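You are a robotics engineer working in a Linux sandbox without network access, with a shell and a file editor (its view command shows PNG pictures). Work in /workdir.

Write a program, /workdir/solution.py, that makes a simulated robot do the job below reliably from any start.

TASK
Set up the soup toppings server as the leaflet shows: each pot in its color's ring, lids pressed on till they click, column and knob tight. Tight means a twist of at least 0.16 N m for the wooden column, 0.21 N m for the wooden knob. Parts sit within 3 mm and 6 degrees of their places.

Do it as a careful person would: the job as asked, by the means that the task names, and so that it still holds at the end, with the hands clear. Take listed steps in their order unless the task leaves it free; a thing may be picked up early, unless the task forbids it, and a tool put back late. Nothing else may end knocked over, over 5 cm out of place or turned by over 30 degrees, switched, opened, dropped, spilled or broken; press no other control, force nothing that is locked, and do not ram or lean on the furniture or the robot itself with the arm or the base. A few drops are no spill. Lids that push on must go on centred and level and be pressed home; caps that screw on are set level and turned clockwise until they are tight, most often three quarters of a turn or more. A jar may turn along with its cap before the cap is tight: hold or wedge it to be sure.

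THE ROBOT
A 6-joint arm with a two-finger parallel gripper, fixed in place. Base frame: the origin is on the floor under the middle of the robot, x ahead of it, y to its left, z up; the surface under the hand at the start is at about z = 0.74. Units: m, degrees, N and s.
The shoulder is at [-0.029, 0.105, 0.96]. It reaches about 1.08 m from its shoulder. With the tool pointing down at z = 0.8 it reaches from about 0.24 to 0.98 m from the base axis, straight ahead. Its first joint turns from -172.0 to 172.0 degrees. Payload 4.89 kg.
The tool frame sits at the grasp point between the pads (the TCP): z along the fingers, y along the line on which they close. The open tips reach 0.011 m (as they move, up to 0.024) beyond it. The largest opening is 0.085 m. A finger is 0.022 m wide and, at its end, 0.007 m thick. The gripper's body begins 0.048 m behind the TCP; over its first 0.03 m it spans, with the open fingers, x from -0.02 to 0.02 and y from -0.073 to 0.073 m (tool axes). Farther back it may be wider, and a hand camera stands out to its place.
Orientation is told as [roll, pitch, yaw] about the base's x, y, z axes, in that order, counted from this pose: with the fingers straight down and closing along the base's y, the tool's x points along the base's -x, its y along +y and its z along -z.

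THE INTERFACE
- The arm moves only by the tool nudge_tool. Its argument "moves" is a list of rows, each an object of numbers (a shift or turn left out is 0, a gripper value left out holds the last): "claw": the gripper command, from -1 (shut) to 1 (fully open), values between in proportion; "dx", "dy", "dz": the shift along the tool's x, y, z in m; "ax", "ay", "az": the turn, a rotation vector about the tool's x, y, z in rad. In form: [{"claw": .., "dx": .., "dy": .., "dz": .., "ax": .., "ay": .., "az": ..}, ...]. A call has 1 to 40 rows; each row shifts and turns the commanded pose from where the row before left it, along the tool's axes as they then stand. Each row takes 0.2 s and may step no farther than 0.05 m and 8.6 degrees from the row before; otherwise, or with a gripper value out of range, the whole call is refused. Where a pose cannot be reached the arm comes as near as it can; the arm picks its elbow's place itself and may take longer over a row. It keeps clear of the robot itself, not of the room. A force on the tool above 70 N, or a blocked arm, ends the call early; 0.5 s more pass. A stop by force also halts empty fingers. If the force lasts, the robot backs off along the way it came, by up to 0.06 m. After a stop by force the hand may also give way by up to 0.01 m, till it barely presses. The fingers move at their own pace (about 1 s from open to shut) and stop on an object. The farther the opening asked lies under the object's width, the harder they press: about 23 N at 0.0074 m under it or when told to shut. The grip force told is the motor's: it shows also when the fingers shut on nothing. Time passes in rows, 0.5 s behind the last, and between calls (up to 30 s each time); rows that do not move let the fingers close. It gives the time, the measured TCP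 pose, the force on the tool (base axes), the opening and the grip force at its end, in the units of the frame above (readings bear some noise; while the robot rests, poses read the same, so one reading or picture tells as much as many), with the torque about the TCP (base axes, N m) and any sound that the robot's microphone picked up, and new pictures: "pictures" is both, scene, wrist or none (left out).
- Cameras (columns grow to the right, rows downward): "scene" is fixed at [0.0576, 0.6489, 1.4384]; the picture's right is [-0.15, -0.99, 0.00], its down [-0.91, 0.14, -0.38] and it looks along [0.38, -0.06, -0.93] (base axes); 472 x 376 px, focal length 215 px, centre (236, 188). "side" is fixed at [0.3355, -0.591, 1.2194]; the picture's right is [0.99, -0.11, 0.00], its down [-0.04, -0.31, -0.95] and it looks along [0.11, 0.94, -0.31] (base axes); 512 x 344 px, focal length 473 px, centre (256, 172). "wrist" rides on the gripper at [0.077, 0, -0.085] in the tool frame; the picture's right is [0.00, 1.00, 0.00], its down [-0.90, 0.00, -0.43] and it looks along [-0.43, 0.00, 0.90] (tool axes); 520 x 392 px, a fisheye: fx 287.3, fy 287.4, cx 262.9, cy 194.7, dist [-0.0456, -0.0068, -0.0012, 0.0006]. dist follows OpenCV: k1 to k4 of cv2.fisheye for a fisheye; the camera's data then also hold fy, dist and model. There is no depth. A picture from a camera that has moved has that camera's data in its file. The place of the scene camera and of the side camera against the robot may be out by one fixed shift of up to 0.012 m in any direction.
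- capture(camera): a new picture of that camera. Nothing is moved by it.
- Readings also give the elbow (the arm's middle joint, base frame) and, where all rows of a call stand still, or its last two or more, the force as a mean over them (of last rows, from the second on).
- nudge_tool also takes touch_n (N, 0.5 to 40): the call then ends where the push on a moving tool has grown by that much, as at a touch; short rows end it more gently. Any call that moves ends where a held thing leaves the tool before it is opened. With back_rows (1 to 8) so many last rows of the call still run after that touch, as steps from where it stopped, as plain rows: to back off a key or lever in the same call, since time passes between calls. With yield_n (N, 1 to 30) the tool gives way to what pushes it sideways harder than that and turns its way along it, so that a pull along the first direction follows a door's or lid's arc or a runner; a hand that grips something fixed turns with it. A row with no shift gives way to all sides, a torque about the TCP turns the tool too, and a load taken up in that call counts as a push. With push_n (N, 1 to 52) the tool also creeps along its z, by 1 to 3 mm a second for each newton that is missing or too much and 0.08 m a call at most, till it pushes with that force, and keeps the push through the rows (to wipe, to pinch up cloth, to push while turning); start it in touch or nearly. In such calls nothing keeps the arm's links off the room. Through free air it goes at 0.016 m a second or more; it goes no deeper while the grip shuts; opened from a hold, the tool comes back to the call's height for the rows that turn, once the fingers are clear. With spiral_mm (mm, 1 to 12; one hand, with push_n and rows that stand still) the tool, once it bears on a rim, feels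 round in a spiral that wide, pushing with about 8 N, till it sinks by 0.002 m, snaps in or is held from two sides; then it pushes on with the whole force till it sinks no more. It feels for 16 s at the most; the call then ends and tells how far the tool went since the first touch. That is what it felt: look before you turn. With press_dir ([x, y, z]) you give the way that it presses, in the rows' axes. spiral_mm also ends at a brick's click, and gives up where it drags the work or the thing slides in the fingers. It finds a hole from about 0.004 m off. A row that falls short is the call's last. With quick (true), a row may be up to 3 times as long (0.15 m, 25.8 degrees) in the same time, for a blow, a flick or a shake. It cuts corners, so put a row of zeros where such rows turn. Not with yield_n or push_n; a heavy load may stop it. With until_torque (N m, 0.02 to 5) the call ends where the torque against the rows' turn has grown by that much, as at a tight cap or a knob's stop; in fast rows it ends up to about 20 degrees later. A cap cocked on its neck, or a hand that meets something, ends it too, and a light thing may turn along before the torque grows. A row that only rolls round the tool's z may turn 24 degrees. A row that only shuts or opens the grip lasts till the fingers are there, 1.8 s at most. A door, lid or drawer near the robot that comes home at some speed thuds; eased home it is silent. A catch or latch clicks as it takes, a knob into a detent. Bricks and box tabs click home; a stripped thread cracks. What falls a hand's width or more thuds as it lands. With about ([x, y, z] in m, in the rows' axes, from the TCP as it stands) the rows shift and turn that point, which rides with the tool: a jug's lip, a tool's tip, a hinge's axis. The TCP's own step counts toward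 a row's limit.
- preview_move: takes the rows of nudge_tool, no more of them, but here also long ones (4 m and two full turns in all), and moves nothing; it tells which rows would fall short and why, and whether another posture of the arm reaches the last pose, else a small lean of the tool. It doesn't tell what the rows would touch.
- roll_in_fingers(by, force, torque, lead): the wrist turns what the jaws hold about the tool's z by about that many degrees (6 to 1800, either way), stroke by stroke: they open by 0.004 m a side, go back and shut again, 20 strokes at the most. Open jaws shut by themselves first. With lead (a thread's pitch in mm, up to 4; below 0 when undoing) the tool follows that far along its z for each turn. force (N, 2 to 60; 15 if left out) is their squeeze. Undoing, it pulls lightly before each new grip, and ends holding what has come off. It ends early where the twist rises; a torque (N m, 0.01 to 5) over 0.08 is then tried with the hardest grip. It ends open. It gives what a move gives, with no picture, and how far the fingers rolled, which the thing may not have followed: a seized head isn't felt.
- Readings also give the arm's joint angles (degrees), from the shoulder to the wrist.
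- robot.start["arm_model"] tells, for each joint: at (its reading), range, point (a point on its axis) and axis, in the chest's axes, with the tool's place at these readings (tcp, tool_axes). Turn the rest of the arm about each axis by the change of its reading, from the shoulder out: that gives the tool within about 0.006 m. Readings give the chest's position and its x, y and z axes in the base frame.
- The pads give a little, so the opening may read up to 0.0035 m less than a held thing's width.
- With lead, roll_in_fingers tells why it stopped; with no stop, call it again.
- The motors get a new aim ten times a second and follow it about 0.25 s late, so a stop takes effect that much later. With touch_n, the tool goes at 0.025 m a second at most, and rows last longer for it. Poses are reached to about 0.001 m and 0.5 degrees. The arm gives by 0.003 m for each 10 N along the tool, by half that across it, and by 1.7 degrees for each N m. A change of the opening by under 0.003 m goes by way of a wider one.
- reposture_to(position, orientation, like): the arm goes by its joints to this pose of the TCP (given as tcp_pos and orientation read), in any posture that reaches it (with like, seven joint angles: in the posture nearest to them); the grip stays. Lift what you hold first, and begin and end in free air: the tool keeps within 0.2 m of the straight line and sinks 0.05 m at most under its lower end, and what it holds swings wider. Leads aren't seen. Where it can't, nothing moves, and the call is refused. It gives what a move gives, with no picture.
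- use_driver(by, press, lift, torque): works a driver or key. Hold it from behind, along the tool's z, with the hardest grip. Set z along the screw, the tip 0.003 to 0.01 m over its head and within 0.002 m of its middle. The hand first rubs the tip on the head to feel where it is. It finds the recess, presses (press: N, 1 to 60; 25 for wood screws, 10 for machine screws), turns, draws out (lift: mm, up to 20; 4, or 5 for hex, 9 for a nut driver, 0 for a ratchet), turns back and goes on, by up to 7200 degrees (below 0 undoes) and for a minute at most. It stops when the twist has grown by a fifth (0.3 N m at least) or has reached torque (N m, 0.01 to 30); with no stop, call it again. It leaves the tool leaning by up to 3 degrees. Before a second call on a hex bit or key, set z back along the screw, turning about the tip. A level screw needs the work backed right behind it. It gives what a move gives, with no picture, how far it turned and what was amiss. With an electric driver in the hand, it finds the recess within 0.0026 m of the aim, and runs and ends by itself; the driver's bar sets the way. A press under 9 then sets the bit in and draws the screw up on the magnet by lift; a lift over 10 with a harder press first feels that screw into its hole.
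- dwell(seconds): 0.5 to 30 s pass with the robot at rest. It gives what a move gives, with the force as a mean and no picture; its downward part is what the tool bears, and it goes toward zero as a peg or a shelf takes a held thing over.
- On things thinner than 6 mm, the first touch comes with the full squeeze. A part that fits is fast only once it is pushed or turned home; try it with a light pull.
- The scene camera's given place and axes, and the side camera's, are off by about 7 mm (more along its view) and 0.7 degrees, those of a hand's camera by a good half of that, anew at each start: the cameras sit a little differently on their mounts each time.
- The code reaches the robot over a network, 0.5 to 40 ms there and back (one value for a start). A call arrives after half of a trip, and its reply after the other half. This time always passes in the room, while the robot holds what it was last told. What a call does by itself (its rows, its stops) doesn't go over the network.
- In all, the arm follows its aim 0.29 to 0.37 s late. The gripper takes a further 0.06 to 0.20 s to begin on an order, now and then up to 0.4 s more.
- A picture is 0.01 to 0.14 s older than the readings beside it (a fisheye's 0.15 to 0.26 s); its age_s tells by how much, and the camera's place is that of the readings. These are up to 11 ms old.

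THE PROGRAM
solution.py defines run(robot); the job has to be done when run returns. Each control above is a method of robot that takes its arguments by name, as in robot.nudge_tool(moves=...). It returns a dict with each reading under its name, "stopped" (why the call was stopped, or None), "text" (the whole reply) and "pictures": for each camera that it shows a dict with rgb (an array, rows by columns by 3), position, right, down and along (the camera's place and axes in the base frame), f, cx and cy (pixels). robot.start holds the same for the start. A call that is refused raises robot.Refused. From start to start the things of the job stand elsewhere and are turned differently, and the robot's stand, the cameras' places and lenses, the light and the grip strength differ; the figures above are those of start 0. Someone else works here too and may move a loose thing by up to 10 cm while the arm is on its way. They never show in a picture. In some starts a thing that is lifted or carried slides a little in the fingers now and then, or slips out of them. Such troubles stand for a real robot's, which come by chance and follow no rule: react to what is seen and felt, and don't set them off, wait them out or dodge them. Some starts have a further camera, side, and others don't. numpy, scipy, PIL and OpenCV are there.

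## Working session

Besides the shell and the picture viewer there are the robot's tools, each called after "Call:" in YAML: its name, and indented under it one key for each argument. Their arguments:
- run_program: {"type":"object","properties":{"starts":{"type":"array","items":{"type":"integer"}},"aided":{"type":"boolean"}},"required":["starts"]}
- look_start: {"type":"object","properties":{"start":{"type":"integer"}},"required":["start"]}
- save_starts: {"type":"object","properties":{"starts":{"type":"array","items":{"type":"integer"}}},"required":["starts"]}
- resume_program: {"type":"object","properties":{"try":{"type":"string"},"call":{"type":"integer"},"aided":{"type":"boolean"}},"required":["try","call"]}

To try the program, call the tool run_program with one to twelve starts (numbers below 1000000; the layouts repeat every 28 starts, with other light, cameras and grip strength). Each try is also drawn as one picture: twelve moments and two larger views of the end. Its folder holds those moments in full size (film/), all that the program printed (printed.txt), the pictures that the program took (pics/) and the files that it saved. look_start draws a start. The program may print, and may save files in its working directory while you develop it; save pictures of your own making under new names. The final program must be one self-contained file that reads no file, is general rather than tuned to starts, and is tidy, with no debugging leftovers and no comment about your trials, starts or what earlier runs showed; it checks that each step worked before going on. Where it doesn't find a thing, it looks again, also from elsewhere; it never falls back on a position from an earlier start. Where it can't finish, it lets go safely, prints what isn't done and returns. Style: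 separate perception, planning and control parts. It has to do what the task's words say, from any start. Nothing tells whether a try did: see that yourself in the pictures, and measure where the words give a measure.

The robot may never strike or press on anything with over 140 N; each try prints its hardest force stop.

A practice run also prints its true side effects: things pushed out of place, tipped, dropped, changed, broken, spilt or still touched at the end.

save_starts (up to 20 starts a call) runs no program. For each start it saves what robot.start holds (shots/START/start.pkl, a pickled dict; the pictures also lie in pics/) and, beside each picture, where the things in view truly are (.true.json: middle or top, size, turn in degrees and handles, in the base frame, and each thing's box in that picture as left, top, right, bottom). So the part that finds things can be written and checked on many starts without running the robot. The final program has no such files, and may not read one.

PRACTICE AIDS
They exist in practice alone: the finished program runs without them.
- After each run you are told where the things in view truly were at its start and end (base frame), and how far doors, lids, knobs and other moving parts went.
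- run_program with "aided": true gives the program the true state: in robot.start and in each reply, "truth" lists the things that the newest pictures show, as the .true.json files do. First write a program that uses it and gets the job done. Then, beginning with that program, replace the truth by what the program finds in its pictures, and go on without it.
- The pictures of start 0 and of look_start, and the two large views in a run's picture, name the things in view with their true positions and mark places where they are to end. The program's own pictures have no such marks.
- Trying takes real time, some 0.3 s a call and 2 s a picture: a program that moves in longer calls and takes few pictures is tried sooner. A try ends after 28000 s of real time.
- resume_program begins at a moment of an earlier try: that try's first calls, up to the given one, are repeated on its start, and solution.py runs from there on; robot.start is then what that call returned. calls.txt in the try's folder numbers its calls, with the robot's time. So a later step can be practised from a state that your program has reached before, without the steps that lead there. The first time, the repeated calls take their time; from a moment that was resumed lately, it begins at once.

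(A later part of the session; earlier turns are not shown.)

```bash
cd /workdir; sed -n 1,330p src/e_find.py
```

```text
# ======================================================================================
# Perception: finding and measuring the things
# ======================================================================================

def ramp(values, low, high):
    return np.clip((values - low) / (high - low), 0, 1)


def to_hsv(rgb):
    """Hue in degrees, saturation and value from 0 to 1."""
    flat = np.asarray(rgb, np.float32).reshape(-1, 1, 3) / 255
    return np.moveaxis(cv2.cvtColor(flat, cv2.COLOR_RGB2HSV).reshape(np.shape(rgb)), -1, 0)


def chroma(rgb):
    """The colour without its brightness."""
    levels = np.log(rgb + 8)
    return levels - levels.mean(axis=-1, keepdims=True)


def paleness(rgb):
    _, saturation, value = to_hsv(rgb)
    return ramp(saturation, 0.36, 0.22) * ramp(value, 0.15, 0.3)


def tint(rgb, colour):
    """How much each pixel has the colour's hue."""
    hue, saturation, _ = to_hsv(rgb)
    width = {"yellow": 10, "orange": 9, "red": 12}.get(colour, 30)
    return np.exp(-0.5 * (wrap(hue - HUES[colour]) / width) ** 2) * ramp(saturation, 0.12, 0.4)


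def wood_colour(view):
    rgb = view.image[::5, ::5][view.free[::5, ::5] > 0]
    hue, saturation, value = to_hsv(rgb)
    wood = (hue > 10) & (hue < 45) & (saturation > 0.3) & (saturation < 0.75) & (value > 0.2)
    return np.median(rgb[wood] if wood.sum() > 20 else rgb, axis=0)


def relative_levels(view):
    """The logarithm of each pixel's colour over that of the table's wood."""
    return np.log((view.image + 8) / (wood_colour(view) + 8)).astype(np.float32)


def vividness(view):
    hue, _, value = to_hsv(view.image)
    white = paleness(view.image) * ramp(value, 0.45, 0.65) * ramp(np.abs(wrap(hue - HUES["purple"])), 60, 90)
    apart = np.linalg.norm(chroma(view.image) - chroma(wood_colour(view)), axis=2)
    return ramp(apart, 0.12, 0.35) * (1 - white)


def plainness(view):
    return paleness(view.image)


def whiteness(view):
    return relative_levels(view)[..., 2]


def darkness(view):
    """How much darker each pixel is than the wood round it."""
    grey = np.array([0.3, 0.59, 0.11])
    around = np.minimum(cv2.medianBlur((view.rgb @ grey).astype(np.uint8), 51), 1.15 * wood_colour(view) @ grey)
    return ramp(np.log((around + 8) / (view.image @ grey + 8)), 0.05, 0.6)


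def dark_wood(view):
    """How much each pixel is both darker and redder than the wood round it; a shadow is only darker."""
    red, green, _ = cv2.split(cv2.GaussianBlur(view.image, (0, 0), 1.0) + 4)
    ratio = np.clip(300 * np.log(red / green), 0, 255).astype(np.uint8)
    return np.sqrt(darkness(view) * ramp((ratio.astype(float) - cv2.medianBlur(ratio, 51)) / 300, 0.01, 0.11))


def greyness(view):
    """How much less coloured each pixel is than the wood round it."""
    saturation = to_hsv(view.image)[1]
    return ramp(cv2.medianBlur((255 * saturation).astype(np.uint8), 51) / 255 - saturation, 0.05, 0.3)


@functools.lru_cache(maxsize=32)
def woodiness(view):
    apart = np.linalg.norm(chroma(view.image) - chroma(wood_colour(view)), axis=2)
    return ramp(relative_levels(view).mean(axis=2), -0.9, -0.6) * ramp(apart, 0.4, 0.25)


def edge_directions(image, faint):
    """At each pixel, the cosine and sine of twice the edge normal's direction; they shrink where the edge is faint."""
    gx, gy = cv2.Sobel(image, -1, 1, 0, scale=1 / 8), cv2.Sobel(image, -1, 0, 1, scale=1 / 8)
    xx, yy, xy = (np.einsum("ijk,ijk->ij", a, b) for a, b in ((gx, gx), (gy, gy), (gx, gy)))
    return np.dstack([xx - yy, 2 * xy]) / (xx + yy + faint ** 2)[..., None]


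class Plan:
    """A square grid on the table, onto which pictures are laid as if seen from above."""

    COARSE = 8

    def __init__(self, centre, half, cell=0.0025):
        self.cell = cell
        count = int(np.ceil(2 * half / cell / self.COARSE))
        ticks = (np.arange(count) - (count - 1) / 2) * cell * self.COARSE
        self.coarse = np.stack(np.meshgrid(centre[0] + ticks, centre[1] + ticks), axis=-1)
        self.xy = self.fine(self.coarse)

    def fine(self, values):
        return cv2.resize(values.astype(np.float32), None, fx=self.COARSE, fy=self.COARSE)

    def lay(self, view, image, z):
        """The image's values on the level z, and how well the view shows each cell."""
        points = np.dstack([self.coarse, np.full(self.coarse.shape[:2], z)])
        pixels = self.fine(view.project(points))
        steepness = self.fine(unit(points - view.eye)[..., 2] ** 4)
        return (cv2.remap(image.astype(np.float32), pixels, None, cv2.INTER_LINEAR),
                cv2.remap(view.free, pixels, None, cv2.INTER_NEAREST) * steepness)

    def offsets(self, radius):
        """The places (x, y, 0) of a kernel's cells."""
        size = int(radius / self.cell) + 2
        y, x = np.mgrid[-size:size + 1, -size:size + 1] * self.cell
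        return np.dstack([x, y, 0 * x])

    @staticmethod
    def _filter(values, kernel):
        return cv2.filter2D(values.astype(np.float32), -1, kernel.astype(np.float32), borderType=cv2.BORDER_CONSTANT)

    def mosaic(self, views, images, z):
        """The images laid on the level z: their weighted sum and the sum of the weights."""
        laid = [self.lay(view, image, z) for view, image in zip(views, images)]
        return sum(values * weight for values, weight in laid), sum(weight for _, weight in laid)

    def mean(self, mosaic, kernel):
        """The mosaic's mean over the kernel's area round every cell."""
        return self._filter(mosaic[0], kernel) / (self._filter(mosaic[1], kernel) + 0.03 * kernel.sum())

    def band(self, inner, outer):
        radius = np.linalg.norm(self.offsets(outer), axis=2)
        return (radius >= inner) & (radius <= outer)

    def quarters(self, inner, outer):
        x, y, _ = np.moveaxis(self.offsets(outer), 2, 0)
        return [self.band(inner, outer) & side for side in (x >= abs(y), -x >= abs(y), y >= abs(x), -y >= abs(x))]

    def circle_votes(self, views, images, z, size):
        """How much of a circle round each cell runs along edges of the pictures."""
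        laid = [self.lay(view, image, z) for view, image in zip(views, images)]
        straight, diagonal = cv2.split(sum(edge_directions(values, 0.06) * weight[..., None] for values, weight in laid))
        weight = sum(weight for _, weight in laid)
        x, y, _ = np.moveaxis(self.offsets(size + self.cell), 2, 0)
        radius, angle = np.hypot(x, y), np.arctan2(y, x)
        kernel = np.exp(-0.5 * ((radius - size) / (0.6 * self.cell)) ** 2)
        kernel /= kernel.sum()
        votes = self._filter(straight, kernel * np.cos(2 * angle)) + self._filter(diagonal, kernel * np.sin(2 * angle))
        return votes / (self._filter(weight, kernel) + 0.15)

    def peaks(self, score, apart, least, count):
        """The cells with the highest scores, best first."""
        left, found = score.copy(), []
        while len(found) < count and left.max() > least:
            found.append(np.unravel_index(np.argmax(left), left.shape))
            left[np.linalg.norm(self.xy - self.xy[found[-1]], axis=-1) < apart] = -np.inf
        return found


RING_TOPS = np.array([apply(place, circle(0.0277, 0.008)) for place in RING_PLACES])


def ring_tints(pose, view):
    """How much of each ring has its own colour in the picture."""
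    points = apply(pose, RING_TOPS)
    rgb, seen = view.sample(view.project(points)), view.shows(points)
    return np.array([np.mean(tint(rgb[i], colour) * seen[i]) for i, colour in enumerate(HUES)])


def find_server(view, table):
    """The server's rough pose from one picture, with a score; (None, 0) where it does not show."""
    plan = Plan(view.on_level(view.centre, table), 0.8, 0.004)
    pale = plan.mosaic([view], [paleness(view.image)], table + SLAB_HEIGHT)
    contrast = plan.mean(pale, plan.band(0, 0.11)) - plan.mean(pale, plan.band(0.122, 0.145))
    best = None, 0.0
    for cell in plan.peaks(contrast, 0.08, 0.15, 5):
        pose = shift(*plan.xy[cell], table + SLAB_HEIGHT)
        for step, yaws in ((0.0, range(0, 360, 6)), (0.006, (-6, 0, 6)), (0.003, (-3, 0, 3)), (0.0015, (-1, 0, 1))):
            shifts = set(itertools.product((-step, 0, step), (-step, 0, step), (0,)))
            pose = max((moved(pose, s) @ turn("z", yaw) for s in sorted(shifts) for yaw in yaws),
                       key=lambda p: ring_tints(p, view).sum())
        score = float(np.sort(ring_tints(pose, view))[:4].mean())
        if score > best[1]:
            best = pose, score
    return best


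def showing(views, server):
    """The views that show most of the server."""
    return [view for view in views if view.shows(apply(server, circle(SLAB.radius))).mean() > 0.6]


def fit_server(server, views, others):
    """The server's pose fitted to the views from a rough one."""
    server = slide_search(SERVER, server, views, 0.016, step=0.002, blur=2.5, spacing=0.004, others=others)
    return fit_edges(SERVER, server, views, (0.01, 0.01, 0, 0, 0, 3), (4, 2.5, 1.5, 1), spacing=0.004, others=others)


def calibrate(server, views):
    """The server's pose and the hand camera's mount, fitted to views from several sides."""
    server = fit_edges(SERVER, server, views, (0.01, 0.01, 0.005, 0, 0, 3), blurs=(6, 4), spacing=0.004)
    server = fit_edges(SERVER, server, views, (0.01, 0.01, 0.01, 0, 0, 3), blurs=(4, 2.5, 1.5, 1, 0.7),
                       mount_spread=(0.004, 0.5), spacing=0.003)
    return server, views[0].mount


def server_is_at(server, view, others):
    """Whether a close view shows the server at this pose."""
    pose = fit_edges(SERVER, server, [view], (0.003, 0.003, 0, 0, 0, 2), (4, 2, 1), spacing=0.003, others=others)
    match = edge_score(SERVER, pose, [view], spacing=0.003, others=others)
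    print("SERVER", np.round(place_of(inverse(server) @ pose) * 1000, 1), round(wrap(yaw_of(pose) - yaw_of(server)), 2), round(match, 2))
    return match > 0.25 and np.linalg.norm(apply(pose, RING_TOPS) - apply(server, RING_TOPS), axis=2).max() < 0.002


def find_leaflet(views, server, facing):
    """The pose of the leaflet that stands somewhere behind the server."""
    images = [(paleness(view.image) * ramp(whiteness(view), 0.3, 0.6)).astype(np.float32) for view in views]

    def score(poses, inset):
        half = LEAFLET_WIDTH / 2
        lower = [(np.array([0, y, 0]), LEAFLET_SLOPE) for y in np.linspace(-0.9 * half, 0.9 * half, 8)]
        sides = [(s * LEAFLET_SLOPE + (0, side * half, 0), np.array([0, -side, 0]))
                 for s in (0.02, 0.05, 0.08) for side in (-1, 1)]
        points = np.array([[p + inset * inward, p - inset * inward] for p, inward in lower + sides])
        points = np.einsum("nij,pkj->npki", poses[:, :3, :3], points) + poses[:, None, None, :3, 3]
        total = count = 0
        for view, image in zip(views, images):
            pixels = view.project(points)
            values, seen = view.sample(pixels, image), view.sample(pixels, view.free).min(axis=2)
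            seen *= view.in_picture(pixels).all(axis=2)
            total, count = total + (values[..., 0] - values[..., 1]) * seen, count + seen
        return (total / (count + 0.3)).mean(axis=1)

    pose = shift(*server[:2, 3], server[2, 3] - SLAB_HEIGHT) @ turn("z", facing) @ shift(0.28)
    for step, counts, twist, turns in ((0.02, (9, 11), 5.0, 6), (0.007, (3, 3), 1.5, 3), (0.002, (4, 4), 0.4, 4)):
        grid = itertools.product(*(range(-n, n + 1) for n in counts + (turns,)))
        twists = {k: turn("z", k * twist) for k in range(-turns, turns + 1)}
        poses = np.array([pose @ shift(i * step, j * step) @ twists[k] for i, j, k in grid])
        pose = poses[np.argmax(score(poses, step + 0.002))]
    return pose


@dataclasses.dataclass
class Look:
    """How a kind of part stands out from the table."""
    feature: object
    surface: object           # which pixels may show it, whatever lies round it
    bands: list               # height, the band that has the feature, and the bands that have not
    rim: tuple = ()           # radius and height of a clear circle
    may_lean: bool = False    # it may rest with one side on a board's edge
    lying: object = None      # its feature when it lies on its side, if it can
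    may_flip: bool = False    # its outline tells when it is upside down
    contrast: float = 10.0    # the colour step that makes an edge
    match: float = 0.33       # the least share of its outline that must lie on edges


LOOKS = {
    "pot": Look(vividness, vividness, [(0.015, (0, 0.022), (0.035, 0.05)), (0.045, (0, 0.024), (0.03, 0.045))],
                (0.025, 0.0475), may_lean=True, lying=vividness),
    "lid": Look(whiteness, plainness, [(0.011, (0.019, 0.027), (0, 0.013), (0.034, 0.042))],
                (0.029, 0.010), may_lean=True, may_flip=True, match=0.4),
    "dish": Look(whiteness, plainness, [(0.02, (0, 0.045), (0.056, 0.07))],
                 (0.05, 0.022), may_lean=True, may_flip=True, match=0.42),
    "column": Look(dark_wood, dark_wood, [(h, (0, 0.01), (0.018, 0.032)) for h in (0.015, 0.04, 0.065, 0.09)], lying=dark_wood),
    "spoon": Look(dark_wood, plainness, [(h, (0, 0.007), (0.012, 0.022)) for h in (0.01, 0.022)], lying=greyness, match=0.3),
    "knob": Look(dark_wood, dark_wood, [(0.01, (0, 0.009), (0.018, 0.03)), (0.03, (0, 0.013), (0.02, 0.032))],
                 (0.014, 0.036), lying=dark_wood, may_flip=True, contrast=5.0, match=0.36),
}


def free_cells(kind, views, plan, scene, without):
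    """Where on the table a part of this kind may be, given the known things."""
    size = SHAPES[kind].radius
    wood = plan.mosaic(views, [woodiness(view) for view in views], scene.table)
    free = plan.mean(wood, plan.band(size + 0.004, size + 0.05)) > 0.3
    free &= scene.leaflet_distance(np.dstack([plan.xy, np.full(free.shape, scene.table)])) > 0.01
    for shape, pose in scene.solids(without):
        free &= np.linalg.norm(plan.xy - apply(pose, shape.height / 2 * UP)[:2], axis=2) > shape.radius + 0.006
    return free


def spot_standing(kind, views, plan, table, allowed, count):
    """Rough poses where the pictures suggest a standing part of this kind, best first."""
    look = LOOKS[kind]
    features = [look.feature(view) for view in views]
    contrasts = []
    for height, inside, *outside in look.bands:
        mosaic = plan.mosaic(views, features, table + BOARD / 2 + height)
        areas = [plan.band(*band) for band in outside] if look.rim else plan.quarters(*outside[0])
        around = np.max([plan.mean(mosaic, area) for area in areas], axis=0)
        contrasts.append(np.clip(plan.mean(mosaic, plan.band(*inside)) - around, 0, 1))
    score = (np.mean(contrasts, axis=0) + np.min(contrasts, axis=0)) / 2
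    if look.rim:
        levels = [relative_levels(view) for view in views]
        radius, height = look.rim
        votes = np.max([plan.circle_votes(views, levels, table + foot + height, radius) for foot in (0, BOARD)], axis=0)
        score = np.sqrt(cv2.dilate(score, np.ones((3, 3))) * np.maximum(votes, 0))
    return [shift(*plan.xy[cell], table + BOARD / 2) for cell in plan.peaks(score * allowed, 0.03, 0.1, count)]


def spot_lying(kind, views, plan, table, allowed, count):
    """The same for a part that lies on its side."""
    shape = SHAPES[kind]
    level = table + BOARD / 2 + shape.core[:, 0].max()
    mosaic = plan.mosaic(views, [LOOKS[kind].lying(view) for view in views], level)
    offsets = plan.offsets(np.hypot(shape.height / 2, shape.radius) + 0.015)
    stances = [lying_stance(shape, yaw) for yaw in range(0, 360, 30 if shape.stubby else 6)]
    score, best = np.zeros(allowed.shape), np.zeros(allowed.shape, int)
    for i, stance in enumerate(stances):
        gap = shape.distance(apply(inverse(stance), offsets))
        contrast = plan.mean(mosaic, gap < 0.0005) - plan.mean(mosaic, (gap > 0.004) & (gap < 0.014))
        score, best = np.maximum(score, contrast), np.where(contrast > score, i, best)
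    cells = plan.peaks(score * allowed, 0.04, max(0.15, 0.5 * (score * allowed).max()), count)
    print("LYING", [(np.round(plan.xy[c], 3), round(score[c], 2)) for c in cells])
    return [shift(*plan.xy[cell], level) @ stances[best[cell]] for cell in cells]


def best_views(part, views, count=5):
    """The nearest of the views that show the part."""
    shown = [view for view in views if view.shows(part.middle, 12)]
    return sorted(shown, key=lambda view: np.linalg.norm(view.eye - part.middle))[:count]


def neighbours(part, solids, reach=0.13):
```

```bash
cd /workdir; sed -n 330,610p src/e_find.py
```

```text
def neighbours(part, solids, reach=0.13):
    return [(shape, pose) for shape, pose in solids if flat_distance(place_of(pose), part.middle) < reach + shape.radius]


def fit_options(part, others):
    return dict(others=neighbours(part, others), contrast=LOOKS[part.kind].contrast,
                spacing=0.002 if part.shape.radius > 0.02 else 0.0012)


def blurs_for(part, views, reach=0.004):
    """Blurs, in pixels, for a fit that starts up to reach away."""
    widest = max(reach * view.focal[0] / np.linalg.norm(view.eye - part.middle) for view in views)
    return np.geomspace(np.clip(widest, 3.0, 9.0), 0.8, 5 if widest > 5 else 4)


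def measure_standing(part, views, others, level_enough):
    options, blurs = fit_options(part, others), blurs_for(part, views)
    top = shift(z=part.shape.height)
    straighten = swing(part.pose[:3, 2], -UP if part.upside_down else UP)
    upright = frame(place_of(part.pose @ top), straighten @ part.pose[:3, :3]) @ inverse(top)
    levels = [fit_edges(part.body, moved(upright, dz * UP), views, (0.004, 0.004, 0.004, 0, 0, 0), blurs, **options)
              for dz in (-BOARD / 2, BOARD / 2)]
    level, match = max(((p, edge_score(part.body, p, views, **options)) for p in levels), key=lambda item: item[1])
    best = level, match
    if LOOKS[part.kind].may_lean and 0.15 < match < level_enough:
        leaning = [level @ top @ turn("z", a) @ turn("x", 14) @ turn("z", -a) @ inverse(top) for a in range(0, 360, 45)]
        leaning = [fit_edges(part.body, p, views, (0.008, 0.008, 0.005, 8, 8, 0), blurs[:2], **options) for p in leaning]
        for start in sorted(leaning, key=lambda p: -edge_score(part.body, p, views, **options))[:2] + [part.pose]:
            pose = fit_edges(part.body, start, views, (0.008, 0.008, 0.005, 10, 10, 0), blurs[1:], **options)
            score = edge_score(part.body, pose, views, **options)
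            if 5 < lean_of(pose) < 30 and score > max(best[1], match + 0.02):
                best = pose, score
    return best


def measure_lying(part, views, others):
    options, blurs = fit_options(part, others), blurs_for(part, views)
    yaws = range(0, 360, 20) if part.shape.stubby else (0, -5, 5, 180)
    starts = [frame(part.middle) @ turn("z", yaw) @ frame(-part.middle) @ part.pose for yaw in yaws]
    starts = [slide_search(part.body, pose, views, 0.008, step=0.002, blur=2.0, **options) for pose in starts]
    starts.sort(key=lambda pose: -edge_score(part.body, pose, views, blur=2.0, **options))
    poses = [fit_edges(part.body, pose, views, (0.008, 0.008, 0.006, 10, 10, 15), blurs, **options)
             for pose in starts[:4]]
    poses = [along(place_of(pose), pose[:3, 2]) for pose in poses]
    return max(((pose, edge_score(part.body, pose, views, **options)) for pose in poses), key=lambda fit: fit[1])


def measure_perched(part, views, others):
    options, blurs = fit_options(part, others), blurs_for(part, views)
    starts = [part.pose, part.pose @ part.shape.overturned]
    poses = [fit_edges(part.body, pose, views, (0.008, 0.008, 0.008, 12, 12, 12), blurs, **options) for pose in starts]
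    poses = [along(place_of(pose), pose[:3, 2]) for pose in poses]
    return max(((pose, edge_score(part.body, pose, views, **options)) for pose in poses), key=lambda fit: fit[1])


ROUGH = 0.04    # toppings look rougher than this, plain plastic does not


def roughness(pose, views, others):
    """How uneven the pot's top looks; ROUGH where the views do not show it."""
    ticks = np.arange(-0.012, 0.0121, 0.003)
    points = apply(pose, [(x, y, SHAPES["pot"].height - 0.002) for x in ticks for y in ticks])
    found = []
    for view in views:
        hidden = any(shape.hides(apply(inverse(where), points), apply(inverse(where), view.eye)).any()
                     for shape, where in others)
        if unit(view.eye - points[0]) @ pose[:3, 2] > 0.35 and view.shows(points).all() and not hidden:
            levels = np.log(view.sample(view.project(points)).mean(axis=1) + 20).reshape(len(ticks), -1)
            found.append(np.mean([np.abs(np.diff(levels, 2, axis=axis)).mean() for axis in (0, 1)]))
    return np.mean(found) if found else ROUGH


def measure(part, views, others, level_enough=1.0):
    """The part fitted to the views from its present pose; no lean is tried if it matches that well when level."""
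    if part.perched:
        pose, match = measure_perched(part, views, others)
    elif part.lying:
        pose, match = measure_lying(part, views, others)
    else:
        pose, match = measure_standing(part, views, others, level_enough)
        if part.strayed and LOOKS[part.kind].may_flip:
            flipped = dataclasses.replace(part, pose=part.pose @ part.shape.overturned)
            fits = (pose, match), measure_standing(flipped, views, others, level_enough)
            pose, match = max(fits, key=lambda fit: fit[1] + 0.02 * fit[0][2, 2])
    if part.strayed and part.kind == "pot":
        # Toppings show at a pot's open end, while its bottom is plain.
        pose = max((pose, pose @ part.shape.overturned), key=lambda p: roughness(p, views, neighbours(part, others)))
    return dataclasses.replace(part, pose=pose, match=match, views=views)


def pot_side(pose, view, heights, others):
    """The colours of a pot's wall every two degrees round it, and how squarely the view shows them."""
    points = apply(pose, np.array([circle(0.0252, height, 180) for height in heights]))
    facing = np.sum(unit(view.eye - points) * (circle(1.0, 0, 180) @ pose[:3, :3].T), axis=2)
    weight = ramp(facing, 0.15, 0.8) * view.shows(points)
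    for shape, where in others:
        back = inverse(where)
        weight[weight > 0] *= ~shape.hides(apply(back, points[weight > 0]), apply(back, view.eye))
    return view.sample(view.project(points)), weight.min(axis=0) / np.linalg.norm(view.eye - place_of(pose))


def pot_tints(part, others):
    """How well the pot's wall matches each colour."""
    total, count = np.zeros(len(HUES)), 1e-6
    for view in part.views:
        rgb, weight = pot_side(part.pose, view, (0.008, 0.011, 0.039, 0.042), neighbours(part, others))
        total += [np.sum(tint(rgb, colour).mean(axis=0) * weight) for colour in HUES]
        count += weight.sum()
    return dict(zip(HUES, total / count))


def read_label(part, views, others):
    """The pot's pose turned so that the label lies on its -y, and whether the views settle that."""
    total, weight = np.zeros(180), np.zeros(180)
    for view in views:
        pose = fit_edges(part.body, part.pose, [view], (0.001, 0.001, 0, 0, 0, 0), (1.5, 0.8), **fit_options(part, others))
        rgb, w = pot_side(pose, view, (0.020, 0.023, 0.026, 0.029, 0.038, 0.041), neighbours(part, others))
        band, wall = chroma(rgb[:4].mean(axis=0)), chroma(rgb[4:].mean(axis=0))
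        paper = ramp(np.linalg.norm(band - wall, axis=1) / np.maximum(np.linalg.norm(wall, axis=1), 0.3), 0.25, 0.7)
        total, weight = total + paper * w ** 2, weight + w ** 2
    yaws = np.arange(0, 360, 0.5)
    label = ramp(np.abs(wrap(np.arange(0, 360, 2) - yaws[:, None] + 90)), LABEL_ARC / 2 + 3, LABEL_ARC / 2 - 3)
    misfit = np.sum(weight * (label - total / np.maximum(weight, 1e-9)) ** 2, axis=1)
    yaw = np.degrees(np.angle(np.sum(np.exp(1j * np.radians(yaws) - (misfit - misfit.min()) / 0.5))))
    margin = misfit[np.abs(wrap(yaws - yaw)) > 9].min() - misfit.min()
    return part.pose @ turn("z", yaw), float(margin)


def is_credible(part, scene, without=None):
    """Whether the part, as measured, matches the pictures, rests on the table or a board, and overlaps nothing."""
    axis = apply(part.pose, np.linspace(0.1, 0.9, 4)[:, None] * part.shape.height * UP)
    gap = min(shape.distance(apply(inverse(pose), axis)).min() for shape, pose in scene.solids(without))
    return (part.match >= LOOKS[part.kind].match and -0.007 < part.lowest - scene.table < BOARD + 0.007
            and gap > 0.5 * part.shape.outline[1, 0])


def candidates(kind, views, plan, scene, count, lying, without=None):
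    """One after the other, credible parts of this kind, standing or lying, where no known thing is."""
    others, spot = scene.solids(without), spot_lying if lying else spot_standing
    allowed = free_cells(kind, views, plan, scene, without)
    for pose in spot(kind, [view.masked(others) for view in views], plan, scene.table, allowed, count):
        part = Part(kind, pose, in_holder=kind == "spoon" and not lying, strayed=without is not None)
        shown = best_views(part, views)
        if len(shown) > 1:
            part = measure(part, shown, others, LOOKS[kind].match + 0.08)
            if is_credible(part, scene, without):
                part.pose = moved(part.pose, max(scene.table - part.lowest, 0) * UP)
                yield part


def distinct(parts):
    """The parts, best match first, without those that lie where a better one does."""
    parts = sorted(parts, key=lambda part: -part.match)
    return [part for i, part in enumerate(parts)
            if all(flat_distance(part.middle, other.middle) > part.shape.radius + 0.01 for other in parts[:i])]


def detect(kind, views, plan, scene, count):
    """Up to count more parts of this kind, best first; those that stand are sought first."""
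    found = []
    for lying in (False, True)[:1 + bool(LOOKS[kind].lying)]:
        for part in candidates(kind, views, plan, scene, count + (3 if lying else 10), lying):
            found = distinct(found + [part])
            if len(found) >= count and found[count - 1].match > LOOKS[kind].match + 0.05:
                return found[:count]
    return found[:count]


def whereabouts(part, views, plan, scene):
    """The part as it may now stand or lie, the likeliest guess first."""
    found = [guess for lying in (False, True)[:1 + bool(LOOKS[part.kind].lying)]
             for guess in candidates(part.kind, views, plan, scene, 4 if lying else 6, lying, part)]
    return [guess for guess in distinct(found)
            if part.kind != "pot" or pot_tints(guess, scene.solids(part))[part.colour] > 0.05]


def name_colours(scene):
    """Gives each loose pot one of the colours that are left, so that they match best as a whole."""
    pots = scene.loose("pot")
    taken = [pot.colour for pot in scene.all_of("pot") if pot.placed]
    left = [colour for colour in HUES if colour not in taken]
    tints = [pot_tints(pot, scene.solids(pot)) for pot in pots]
    costs = np.array([[-np.log(tint_of[colour] + 0.01) for colour in left] for tint_of in tints]).reshape(len(pots), len(left))
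    for row, column in zip(*linear_sum_assignment(costs)):
        pots[row].colour = left[column]


BOWL_MATCH = 0.38    # the least share of a bowl's outline that must lie on edges


def read_bowl(part, views, play):
    """The spoon's pose, turned about its handle and shifted by up to play to fit its bowl, and how well that fits."""
    ticks = np.linspace(-play, play, 1 + 2 * min(round(play / 0.0003), 9))
    shifts = np.array([(x, y, 0) for x in ticks for y in ticks if np.hypot(x, y) <= play + 1e-6])
    views = [view for view in views if view.shows(apply(part.pose, BOWL.centre), 30)]

    def support(pose):
        total = np.zeros(len(shifts))
        for view in views:
            points, tangents, _ = BOWL.edges(apply(inverse(pose), view.eye), 0.00195)
            probe = EdgeProbe(view, apply(pose, points), tangents @ pose[:3, :3].T, 4 + round(4000 * play), 6.0)
            total += probe.support(shifts @ probe.gain.T, 1.0) / len(points) / len(views)
        return total

    poses = [part.pose @ turn("z", yaw) for yaw in range(0, 360, 2)]
    scores = np.array([support(pose) for pose in poses])
    best = np.argmax(sum(np.roll(scores.max(axis=1), k) for k in range(-2, 3)))
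    return moved(poses[best], shifts[np.argmax(scores[best])]), float(scores[best].max())


def measure_fallen_spoon(spoon, views, others):
    """The pose of a spoon that does not stand, fitted to its handle and its bowl, and how well the bowl fits."""
    pose, match = read_bowl(spoon, views, play=0.004)
    pose = fit_edges(body_of(spoon.shape) + body_of(BOWL), pose, views, (0.002, 0.002, 0.003, 4, 4, 4), (2, 1.2, 0.8),
                     prior=spoon.pose @ turn("z", yaw_of(inverse(spoon.pose) @ pose)), **fit_options(spoon, others))
    level = along(place_of(pose), pose[:3, 2])
    return level @ turn("z", round(yaw_of(inverse(level) @ pose), -1)), match


def match_of(part, views, others):
    return edge_score(part.body, part.pose, views, **fit_options(part, others))


def examine(part, views, scene):
    """The part as close views show it, at or near its known place; None if the last view does not show it there."""
    others = scene.solids(part)
    options = fit_options(part, others)
    pose = slide_search(part.body, part.pose, views, 0.012, step=0.0015, blur=2.0, **options)
    earlier = part.views[:3] if flat_distance(place_of(pose), place_of(part.pose)) < 0.004 else []
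    seen = measure(dataclasses.replace(part, pose=pose), views + earlier, others)
    for level in (scene.table, scene.table + BOARD):
        if lean_of(seen.pose) < 1 and abs(seen.lowest - level) < 0.003:
            rested = moved(seen.pose, (level - seen.lowest) * UP)
            seen.pose = fit_edges(part.body, rested, views, (0.002, 0.002, 0, 0, 0, 0), (2.0, 1.2, 0.8), **options)
    seen.match = match_of(seen, views[-1:], others)
    seen.pose = moved(seen.pose, max(scene.table - seen.lowest, 0) * UP)
    return seen if seen.match > 0.85 * LOOKS[part.kind].match else None


def measure_hold(part, hold, view):
    """The held part's pose in the tool frame; it may have slid down between the pads, or swung round them."""
    views, options = [view.from_tool()], fit_options(part, [])
    down = -view.tool[2, :3] * (1, 0, 1)
    pinch = shift(z=fingertip_reach(view.opening) - 0.008)

    def swung(pivot, sag=0.0):
        return pinch @ turn("x", sag) @ turn("y", pivot) @ inverse(pinch) @ hold

    def best_fit(starts, spread, blurs=(3, 1.8, 1.0, 0.8)):
        poses = [fit_edges(part.body, start, views, spread, blurs, **options) for start in starts]
        return max(((pose, edge_score(part.body, pose, views, **options)) for pose in poses), key=lambda fit: fit[1])

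    if part.kind == "dish":
        # It is held by its wall alone, so it may also sag and slide outward.
        starts = [swung(pivot, sag) for pivot in (0, -10, 10) for sag in (0, -6, 6, -12, 12)]
        pose, match = best_fit(starts, (0.004, 0.004, 0.004, 5, 5, 5), (6, 4, 2.5, 1.5, 1.0, 0.8))
        change = place_of(pose) - place_of(hold)
        print("HOLDS", round(match, 2), np.round(change * 1000, 1))
        if match < 0.35:
            return hold
        return pose if np.linalg.norm(change) > 0.0035 else moved(hold, change / 2)
    unmoved, match = best_fit([hold], (0.0003, 0.0003, 0.0002, 0.3, 0.3, 0))
    starts = [moved(swung(pivot), slid * down)
              for pivot in (0, -6, 6, -12, 12, -20, 20) for slid in np.arange(0, 0.025, 0.002)]
    starts.sort(key=lambda pose: -edge_score(part.body, pose, views, blur=2.5, **options))
    pose, other_match = best_fit(starts[:6], (0.0003, 0.0003, 0.0005, 0.3, 1.0, 0))
    print("HOLDS", round(match, 2), round(other_match, 2), np.round(place_of(unmoved) - place_of(hold), 4) * 1000, np.round(place_of(pose) - place_of(hold), 4) * 1000, round(angle_between(pose[:3, 2], hold[:3, 2]), 1))
    if other_match > match + 0.08:
        return pose
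    return moved(hold, 0.5 * (place_of(unmoved) - place_of(hold)) * (1, 0, 0))


def measure_seated(part, seat, views, others, rise=0.002):
    """The part's pose as the views show it at its seat, and how well it matches."""
    seated = dataclasses.replace(part, pose=seat)
    pose = fit_edges(part.body, seat, views, (0.002, 0.002, rise, 0, 0, 0), blurs_for(seated, views, 0.003),
                     **fit_options(seated, others))
    return pose, match_of(dataclasses.replace(part, pose=pose), views, others)
```

```bash
cd /workdir; cat var.sh dbg.sh dbg_head.py tr.sh pr.sh; ls; grep -h "SERVER" runs/0[12]*/printed.txt | sed 's/.*SERVER//' | tr -d '[]' | awk '{d=sqrt($1*$1+$2*$2); if (d>1.5 || $5<0.3) print}' | head -40
```

```text
#!/bin/bash
# usage: var.sh "NEAR=0.17; LIDS=6; RATE=dict(pot=.5,lid=.5,column=1,dish=1,knob=1,spoon=1)"
cd /workdir; ./dbg.sh; echo "$1" >> solution.py
cat variant.py >> solution.py; python3 -m py_compile solution.py
#!/bin/bash
cd /workdir; ./build.sh; cat dbg_head.py >> solution.py; python3 -m py_compile solution.py


# ---- development wrapper
import pickle, time, traceback
class LogRobot:
    def __init__(s,r): s.r=r; s.start=r.start; s.Refused=r.Refused; s.n=0; s.f=open('trace.txt','w'); s.pics=0; s.truth={}; s.t0=time.time()
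    def __getattr__(s,name):
        def f(**kw):
            import sys
            d=getattr(s.r,name)(**kw); s.n+=1
            fr=sys._getframe(1); st=[]
            while fr and fr.f_code.co_name not in ('run','_run'):
                st.append(fr.f_code.co_name); fr=fr.f_back
            st=[x for x in st if x not in('call','run_rows','<lambda>','<listcomp>')][:4][::-1]
            o={k:v for k,v in kw.items() if k not in('moves','pictures')}
            if d.get('pictures'):
                s.pics+=1
                for t in (d.get('truth') or {}).get('things',[]) if isinstance(d.get('truth'),dict) else d.get('truth') or []: s.truth[t['name']]=t
            print(f"#{s.n} t{d['t']} W{time.time()-s.t0:.0f} {'>'.join(st)} r{len(kw.get('moves',[]))} {o if o else ''} {d['tcp_pos']} {d['orientation']} F{d.get('mean force',d['force'])} T{d['ft_torque']} w{d['gripper_width']}",'PIC' if d.get('pictures') else '',(d['stopped'] or '').split(';')[0].replace('the force on the tool changed by as much as was asked','touch'),d.get('heard') or '',file=s.f,flush=True)
            return d
        return f
import builtins
def print(*a,**k):
    if 'file' in k: return builtins.print(*a,**k)
    builtins.print('   >>',*a,file=ROBOT.f,flush=True)
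    if not (isinstance(a[0],str) and a[0].isupper()) and not str(a[0]).startswith('Done') and not ('RATE' in globals() and 'slipped' in a[0]): builtins.print(f'#{ROBOT.n}',*a)
def dump(name,*things):
    import zlib
    def pack(x):
        if isinstance(x,View): return ('view',cv2.imencode('.png',x.rgb)[1],{k:v for k,v in x.__dict__.items() if k not in('rgb','image','free')})
        if isinstance(x,Part): return ('part',{k:pack(v) for k,v in x.__dict__.items()})
        if isinstance(x,Scene): return ('scene',x.server,x.leaflet,[pack(dataclasses.replace(p,views=[])) for p in x.parts],x.holders,x.clearings)
        if isinstance(x,list): return [pack(y) for y in x]
        return x
    pickle.dump([pack(t) for t in things],open(f'd{ROBOT.n:04d}_{name}.pkl','wb'))
_examine=examine
def examine(part,views,scene):
    dump('examine',part,views,scene); s=_examine(part,views,scene)
    print('EXAMINE',part.name,np.round(place_of(part.pose),4),'NONE' if s is None else f'{np.round((place_of(s.pose)-place_of(part.pose))*1000,1)} {"P"*part.perched} t{tilt_of(s.pose):.0f} m{s.match:.2f}')
    return s
_measure_hold=measure_hold
def measure_hold(part,hold,view):
    dump('hold',part,hold,view); h=_measure_hold(part,hold,view)
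    print('HOLD',part.name,np.round((place_of(h)-place_of(hold))*1000,1),f'{angle_between(h[:3,2],hold[:3,2]):.1f}')
    return h
_detect=detect
def detect(kind,views,plan,scene,count):
    if kind=='pot' or len(scene.parts)>=17 and kind!='knob' or any(p.placed for p in scene.parts): dump('detect_'+kind,views,scene,None)
    f=_detect(kind,views,plan,scene,count)
    print('DETECT',kind,count,[f'{np.round(place_of(p.pose),3)} t{tilt_of(p.pose):.0f} m{p.match:.2f}' for p in f])
    return f
_whereabouts=whereabouts
def whereabouts(part,views,plan,scene):
    dump('where_'+part.kind,views,scene,[p is part for p in scene.parts].index(True),plan.xy.mean((0,1)),ROBOT.truth)
    f=_whereabouts(part,views,plan,scene)
    print('WHERE',part.name,[f'{np.round(p.middle,3)} t{tilt_of(p.pose):.0f} m{p.match:.2f}' for p in f])
    return f
_perches=perches
def perches(part,views,centre,scene):
    f=_perches(part,views,centre,scene)
    print('PERCHES',part.name,[f'{np.round(p.middle,3)} t{tilt_of(p.pose):.0f} m{p.match:.2f}' for p in f])
    return f
_measure_seated=measure_seated
def measure_seated(part,seat,views,others,**k):
    dump('seated',part,seat,views); return _measure_seated(part,seat,views,others,**k)
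_choose=Planner.choose_grip
def _choose_grip(self,part,seat,present,shunned=(),purpose='seat'):
    import sys
    g=_choose(self,part,seat,present,shunned,purpose)
    if sys._getframe(1).f_code.co_name=='take': print('GRIP',part.name,purpose,g and f'cost {g.cost:.1f} pitch {angle_between(g.tool[:3,2],-UP):.0f} open {g.opening:.3f} turn {yaw_of(g.turn):.0f}')
    return g
Planner.choose_grip=_choose_grip
_run=run
def run(robot):
    global ROBOT
    ROBOT=LogRobot(robot)
    try: _run(ROBOT)
    except Exception: builtins.print(traceback.format_exc()[-1200:])
    builtins.print(f'calls {ROBOT.n} pics {ROBOT.pics} cpu {time.process_time():.0f} wall {time.time()-ROBOT.t0:.0f} mem {__import__('resource').getrusage(0).ru_maxrss//1024}')
DUMP=dump
#!/bin/bash
# tr.sh run_start from to : compact trace
awk -v a=$2 -v b=$3 '/^#/{n=substr($1,2)+0} n>=a&&n<=b' runs/$1/trace.txt | sed -E "s/ t[0-9.]+ W[0-9]+ / /; s/[a-z_]+>([a-z_]+>[a-z_]+>[a-z_]+) /\1 /; s/, /,/g; s/\{'([a-z_]+)': ([0-9.]+)\}/\1=\2/; s/stopped in row/row/; s/ +/ /g; s/>move//; s/ r[0-9]+ / /" | cut -c1-${4:-190}
#!/bin/bash
# pr.sh run_start from to [width] : printed lines with call numbers
awk '/^#/{n=substr($1,2)+0} />>/&&n>='$2'&&n<='$3'{print n, $0}' runs/$1/trace.txt | sed 's/np.float[0-9]*//g; s/array//g; s/, dtype=float32//g; s/   >> //; s/  */ /g' | grep -v " LYING\| SERVER\| HOLDS" | cut -c1-${4:-170}
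__pycache__
build.sh
calib.pkl
calls.sh
dbg.sh
dbg_head.py
det.py
dev.py
devlib.py
e1.py
e2.py
e3.py
e4.py
e5.py
e6.py
e7.py
ed.py
exp.sh
exp_head.py
geo.py
hand.py
mont.py
pics
pr.sh
runs
shots
sol.py
solution.py
src
src_bak17
src_bak18
src_bak20
start0
t_b2.py
t_b3.py
t_b4.py
t_b5.py
t_b6.py
t_bowl.py
t_c1.py
t_dark.py
t_dark2.py
t_dark3.py
t_det.py
t_f1.py
t_f2.py
t_g1.py
t_hold.py
t_lid.py
t_plan.py
t_r1.py
t_rim.py
t_sp.py
t_surv.py
t_v1.py
t_v10.py
t_v11.py
t_v12.py
t_v13.py
t_v2.py
t_v3.py
t_v4.py
t_v5.py
t_v6.py
t_v7.py
t_v8.py
t_v9.py
tr.sh
v
var.sh
variant.py
```

```bash
cd /workdir; cat variant.py; grep -H "SERVER" runs/0[12]*/trace.txt | sed 's/:.*SERVER//' | tr -d '[]' | awk '{d=sqrt($2*$2+$3*$3); n++; if (d>1.5 || $6<0.3) print} END{print n}' | head -60
```

```text
import os, resource
RNG=np.random.default_rng(int(time.time()*1000)%100000)
DROPS=[]
_bring=Fitter.bring_in
def _bring_in(self,seat):
    """Lets the part go on the way to the server, as a slip would."""
    if DROPS and DROPS[-1] is self.held:
        DROPS.pop(); a=self.arm; h=HANDLING[self.held.kind]
        goal=raised(self.scene.server@seat,h.entry+HOVER)@inverse(self.hold)
        corners=self.planner.route(a.pose,goal,a.opening,self.held,self.hold)
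        way=np.concatenate([a.kinematics.line(p,q,0.04,8.0)[1:] for p,q in zip([a.pose]+corners,corners)])
        near=[i for i,p in enumerate(way) if flat_distance(place_of(p@self.hold),place_of(self.scene.server))<NEAR and flat_distance(place_of(p),place_of(goal))>0.005]
        k=int(RNG.choice(near or [len(way)-1]))
        rows=[]
        for i,ch in enumerate(np.linalg.inv(np.r_[[a.pose],way[:-1]])@way):
            rows.append(dict(zip(("dx","dy","dz","ax","ay","az"),map(float,np.r_[place_of(ch),Rotation.from_matrix(ch[:3,:3]).as_rotvec()]))))
        rows[max(k-1,0)]['claw']=a.claw(h.width+0.012)
        a.carrying=False
        a.run_rows(rows[:k+3])
        print('Dropped',self.held.name,f'{k}/{len(rows)}',f'r={flat_distance(place_of(way[k]@self.hold),place_of(self.scene.server)):.2f}')
        raise Dropped('test')
    return _bring(self,seat)
Fitter.bring_in=_bring_in
_install=Fitter.install
def _safe(self,part,seat):
    if RNG.random()<RATE[part.kind] and not part.placed and not DROPS: DROPS.append(part)
    try: _install(self,part,seat)
    except Trouble as t:
        print('Gave up:',t); DROPS.clear(); self.stand_clear(); part.placed=True
        if 'seen' in str(t): part.pose=shift(0,0,0)
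        raise GaveUp()
class GaveUp(Exception): pass
Fitter.install=_safe
def _steps(self):
    def ring_of(pot): return RING_PLACES[list(HUES).index(pot.colour)]
    done=[]
    def safely(f):
        try: f(); return True
        except GaveUp: return False
    def pots():
        for _ in range(6):
            pot=self.easiest('pot',ring_of)
            if safely(lambda:self.install(pot,ring_of(pot))): done.append(pot)
    def lids():
        for pot in done[:LIDS]:
            seat=inverse(self.scene.server)@raised(pot.pose,LID_SEAT)
            safely(lambda:self.install(self.easiest('lid',lambda _:seat),seat))
    def stack():
        all(safely(lambda:self.stack(k)) for k in ('column','dish','knob'))
    def spoons():
        for socket in SOCKET_PLACES: safely(lambda:self.install(self.easiest("spoon", lambda _: socket), socket))
    return [_all_steps(self)[0],('pots',pots),('lids',lids),('stack',stack),('spoons',spoons)]
_all_steps=Assembly.steps
Assembly.steps=_steps
def _sweeps(self): yield self.sweep(35,0.96)
Lookout.sweeps=_sweeps
runs/017_start14/trace.txt -5.   1.6  0.  0.22 0.14
runs/017_start18/trace.txt -0.5 -2.1  0.  -0.53 0.62
runs/017_start2/trace.txt 1.8 1.3 0.  -1.35 0.14
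runs/017_start22/trace.txt -0.2 -0.3  0.  -1.92 0.12
runs/021_start8/trace.txt -1.3 -0.9  0.  0.05 0.39
555
```

```bash
cd /workdir; ./pr.sh 021_start19 690 735; ./tr.sh 021_start19 720 729; echo; ./pr.sh 021_start11 1060 1130
```

```text
693 EXAMINE spoon [0.7143 0.5049 0.7485] [ 0.3 0.1 -0.4] t0 m0.59
693 INBOWL 0.68
693 GRIP spoon seat cost 0.3 pitch 0 open 0.032 turn 0
700 Dropped spoon 13/19 r=0.07
700 The spoon slipped out of the fingers; looking for it.
714 WHERE spoon ['[0.442 0.215 0.745] t92 m0.52', '[ 0.861 -0.097 0.765] t72 m0.32']
721 EXAMINE spoon [0.4985 0.2021 0.747 ] [ 0.2 0.7 -1.2] t91 m0.55
721 INBOWL 0.63
721 GRIP spoon seat cost 18.5 pitch 32 open 0.032 turn 180
727 EXAMINE spoon [0.499 0.2026 0.7434] [-0.6 0.3 2. ] t91 m0.55
727 INBOWL 0.65
727 GRIP spoon seat cost 18.6 pitch 32 open 0.032 turn 180
727 Gave up: no clear way for the hand
728 Done: spoons.
#720 look_from>travel [0.4372,0.2122,0.8425] [-0.1,-14.6,27.7] F[0.2,0.5,0.0] T[-0.01,0.01,0.02] w0.0848 
#721 look_at>look_from>view [0.4371,0.2122,0.8425] [-0.1,-14.6,27.6] F[0.05,0.07,-0.06] T[0.02,-0.02,-0.02] w0.0848 PIC 
 >> EXAMINE spoon [0.4985 0.2021 0.747 ] [ 0.2 0.7 -1.2] t91 m0.55
 >> INBOWL 0.63
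 >> GRIP spoon seat cost 18.5 pitch 32 open 0.032 turn 180
#722 look_from>travel [0.4488,0.2133,0.8421] [-0.1,-14.8,167.3] F[0.5,-0.4,0.0] T[-0.01,-0.03,0.0] w0.0848 
#723 look_at>look_from>view [0.4487,0.2133,0.8421] [-0.1,-14.8,167.3] F[0.1,0.01,-0.03] T[-0.01,0.0,0.0] w0.0848 PIC 
#724 look_from>travel [0.4393,0.2208,0.842] [-0.1,-14.7,-52.6] F[0.5,0.2,0.2] T[-0.01,0.01,-0.03] w0.0848 
#725 look_at>look_from>view [0.4394,0.2208,0.8421] [-0.1,-14.7,-52.6] F[-0.2,-0.12,0.05] T[0.02,0.01,0.01] w0.0848 PIC 
#726 look_from>travel [0.4379,0.2128,0.8424] [-0.4,-15.3,27.1] F[-0.4,-0.3,0.3] T[0.0,0.0,0.03] w0.0848 
#727 look_at>look_from>view [0.4378,0.2128,0.8423] [-0.4,-15.3,27.0] F[-0.01,-0.11,-0.06] T[0.04,-0.05,0.03] w0.0848 PIC 
 >> EXAMINE spoon [0.499 0.2026 0.7434] [-0.6 0.3 2. ] t91 m0.55
 >> INBOWL 0.65
 >> GRIP spoon seat cost 18.6 pitch 32 open 0.032 turn 180
 >> Gave up: no clear way for the hand
#728 stand_clear>travel [0.4683,0.0972,1.0595] [0.1,0.1,13.6] F[0.4,-0.1,-0.6] T[0.0,-0.01,0.0] w0.0848 
 >> Done: spoons.
#729 stand_clear>travel [0.4705,0.0967,1.0598] [0.1,0.1,13.1] F[1.4,0.0,0.5] T[0.02,0.03,0.01] w0.0848 

1078 BOWL -32 0.29 [ 0.3 -0.9 0. ]
1082 BOWL -30 0.33 [ 1.2 -2.4 0. ]
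1086 BOWL -36 0.32 [ 0.9 -2.4 0. ]
1086 The spoon does not sit right; taking it again.
1086 GRIP spoon seat cost 1.0 pitch 0 open 0.032 turn 0
1090 BOWL -32 0.34 [-0.3 -1.5 0. ]
1094 BOWL -30 0.27 [ 1.2 -2.4 0. ]
1098 BOWL -36 0.41 [ 0.9 -2.4 0. ]
1098 GRIP spoon seat cost 0.6 pitch 0 open 0.032 turn 0
1104 GRIP spoon seat cost 7.7 pitch 32 open 0.032 turn 0
1108 BOWL -46 0.28 [-2.4 0.9 0. ]
1112 BOWL -8 0.2 [ 0. -0.6 0. ]
1116 BOWL -166 0.37 [-1.2 -1.5 0. ]
1116 The spoon is not where it was; looking for it.
1128 WHERE spoon ['[0.807 0.544 0.79 ] t44 m0.30']
```

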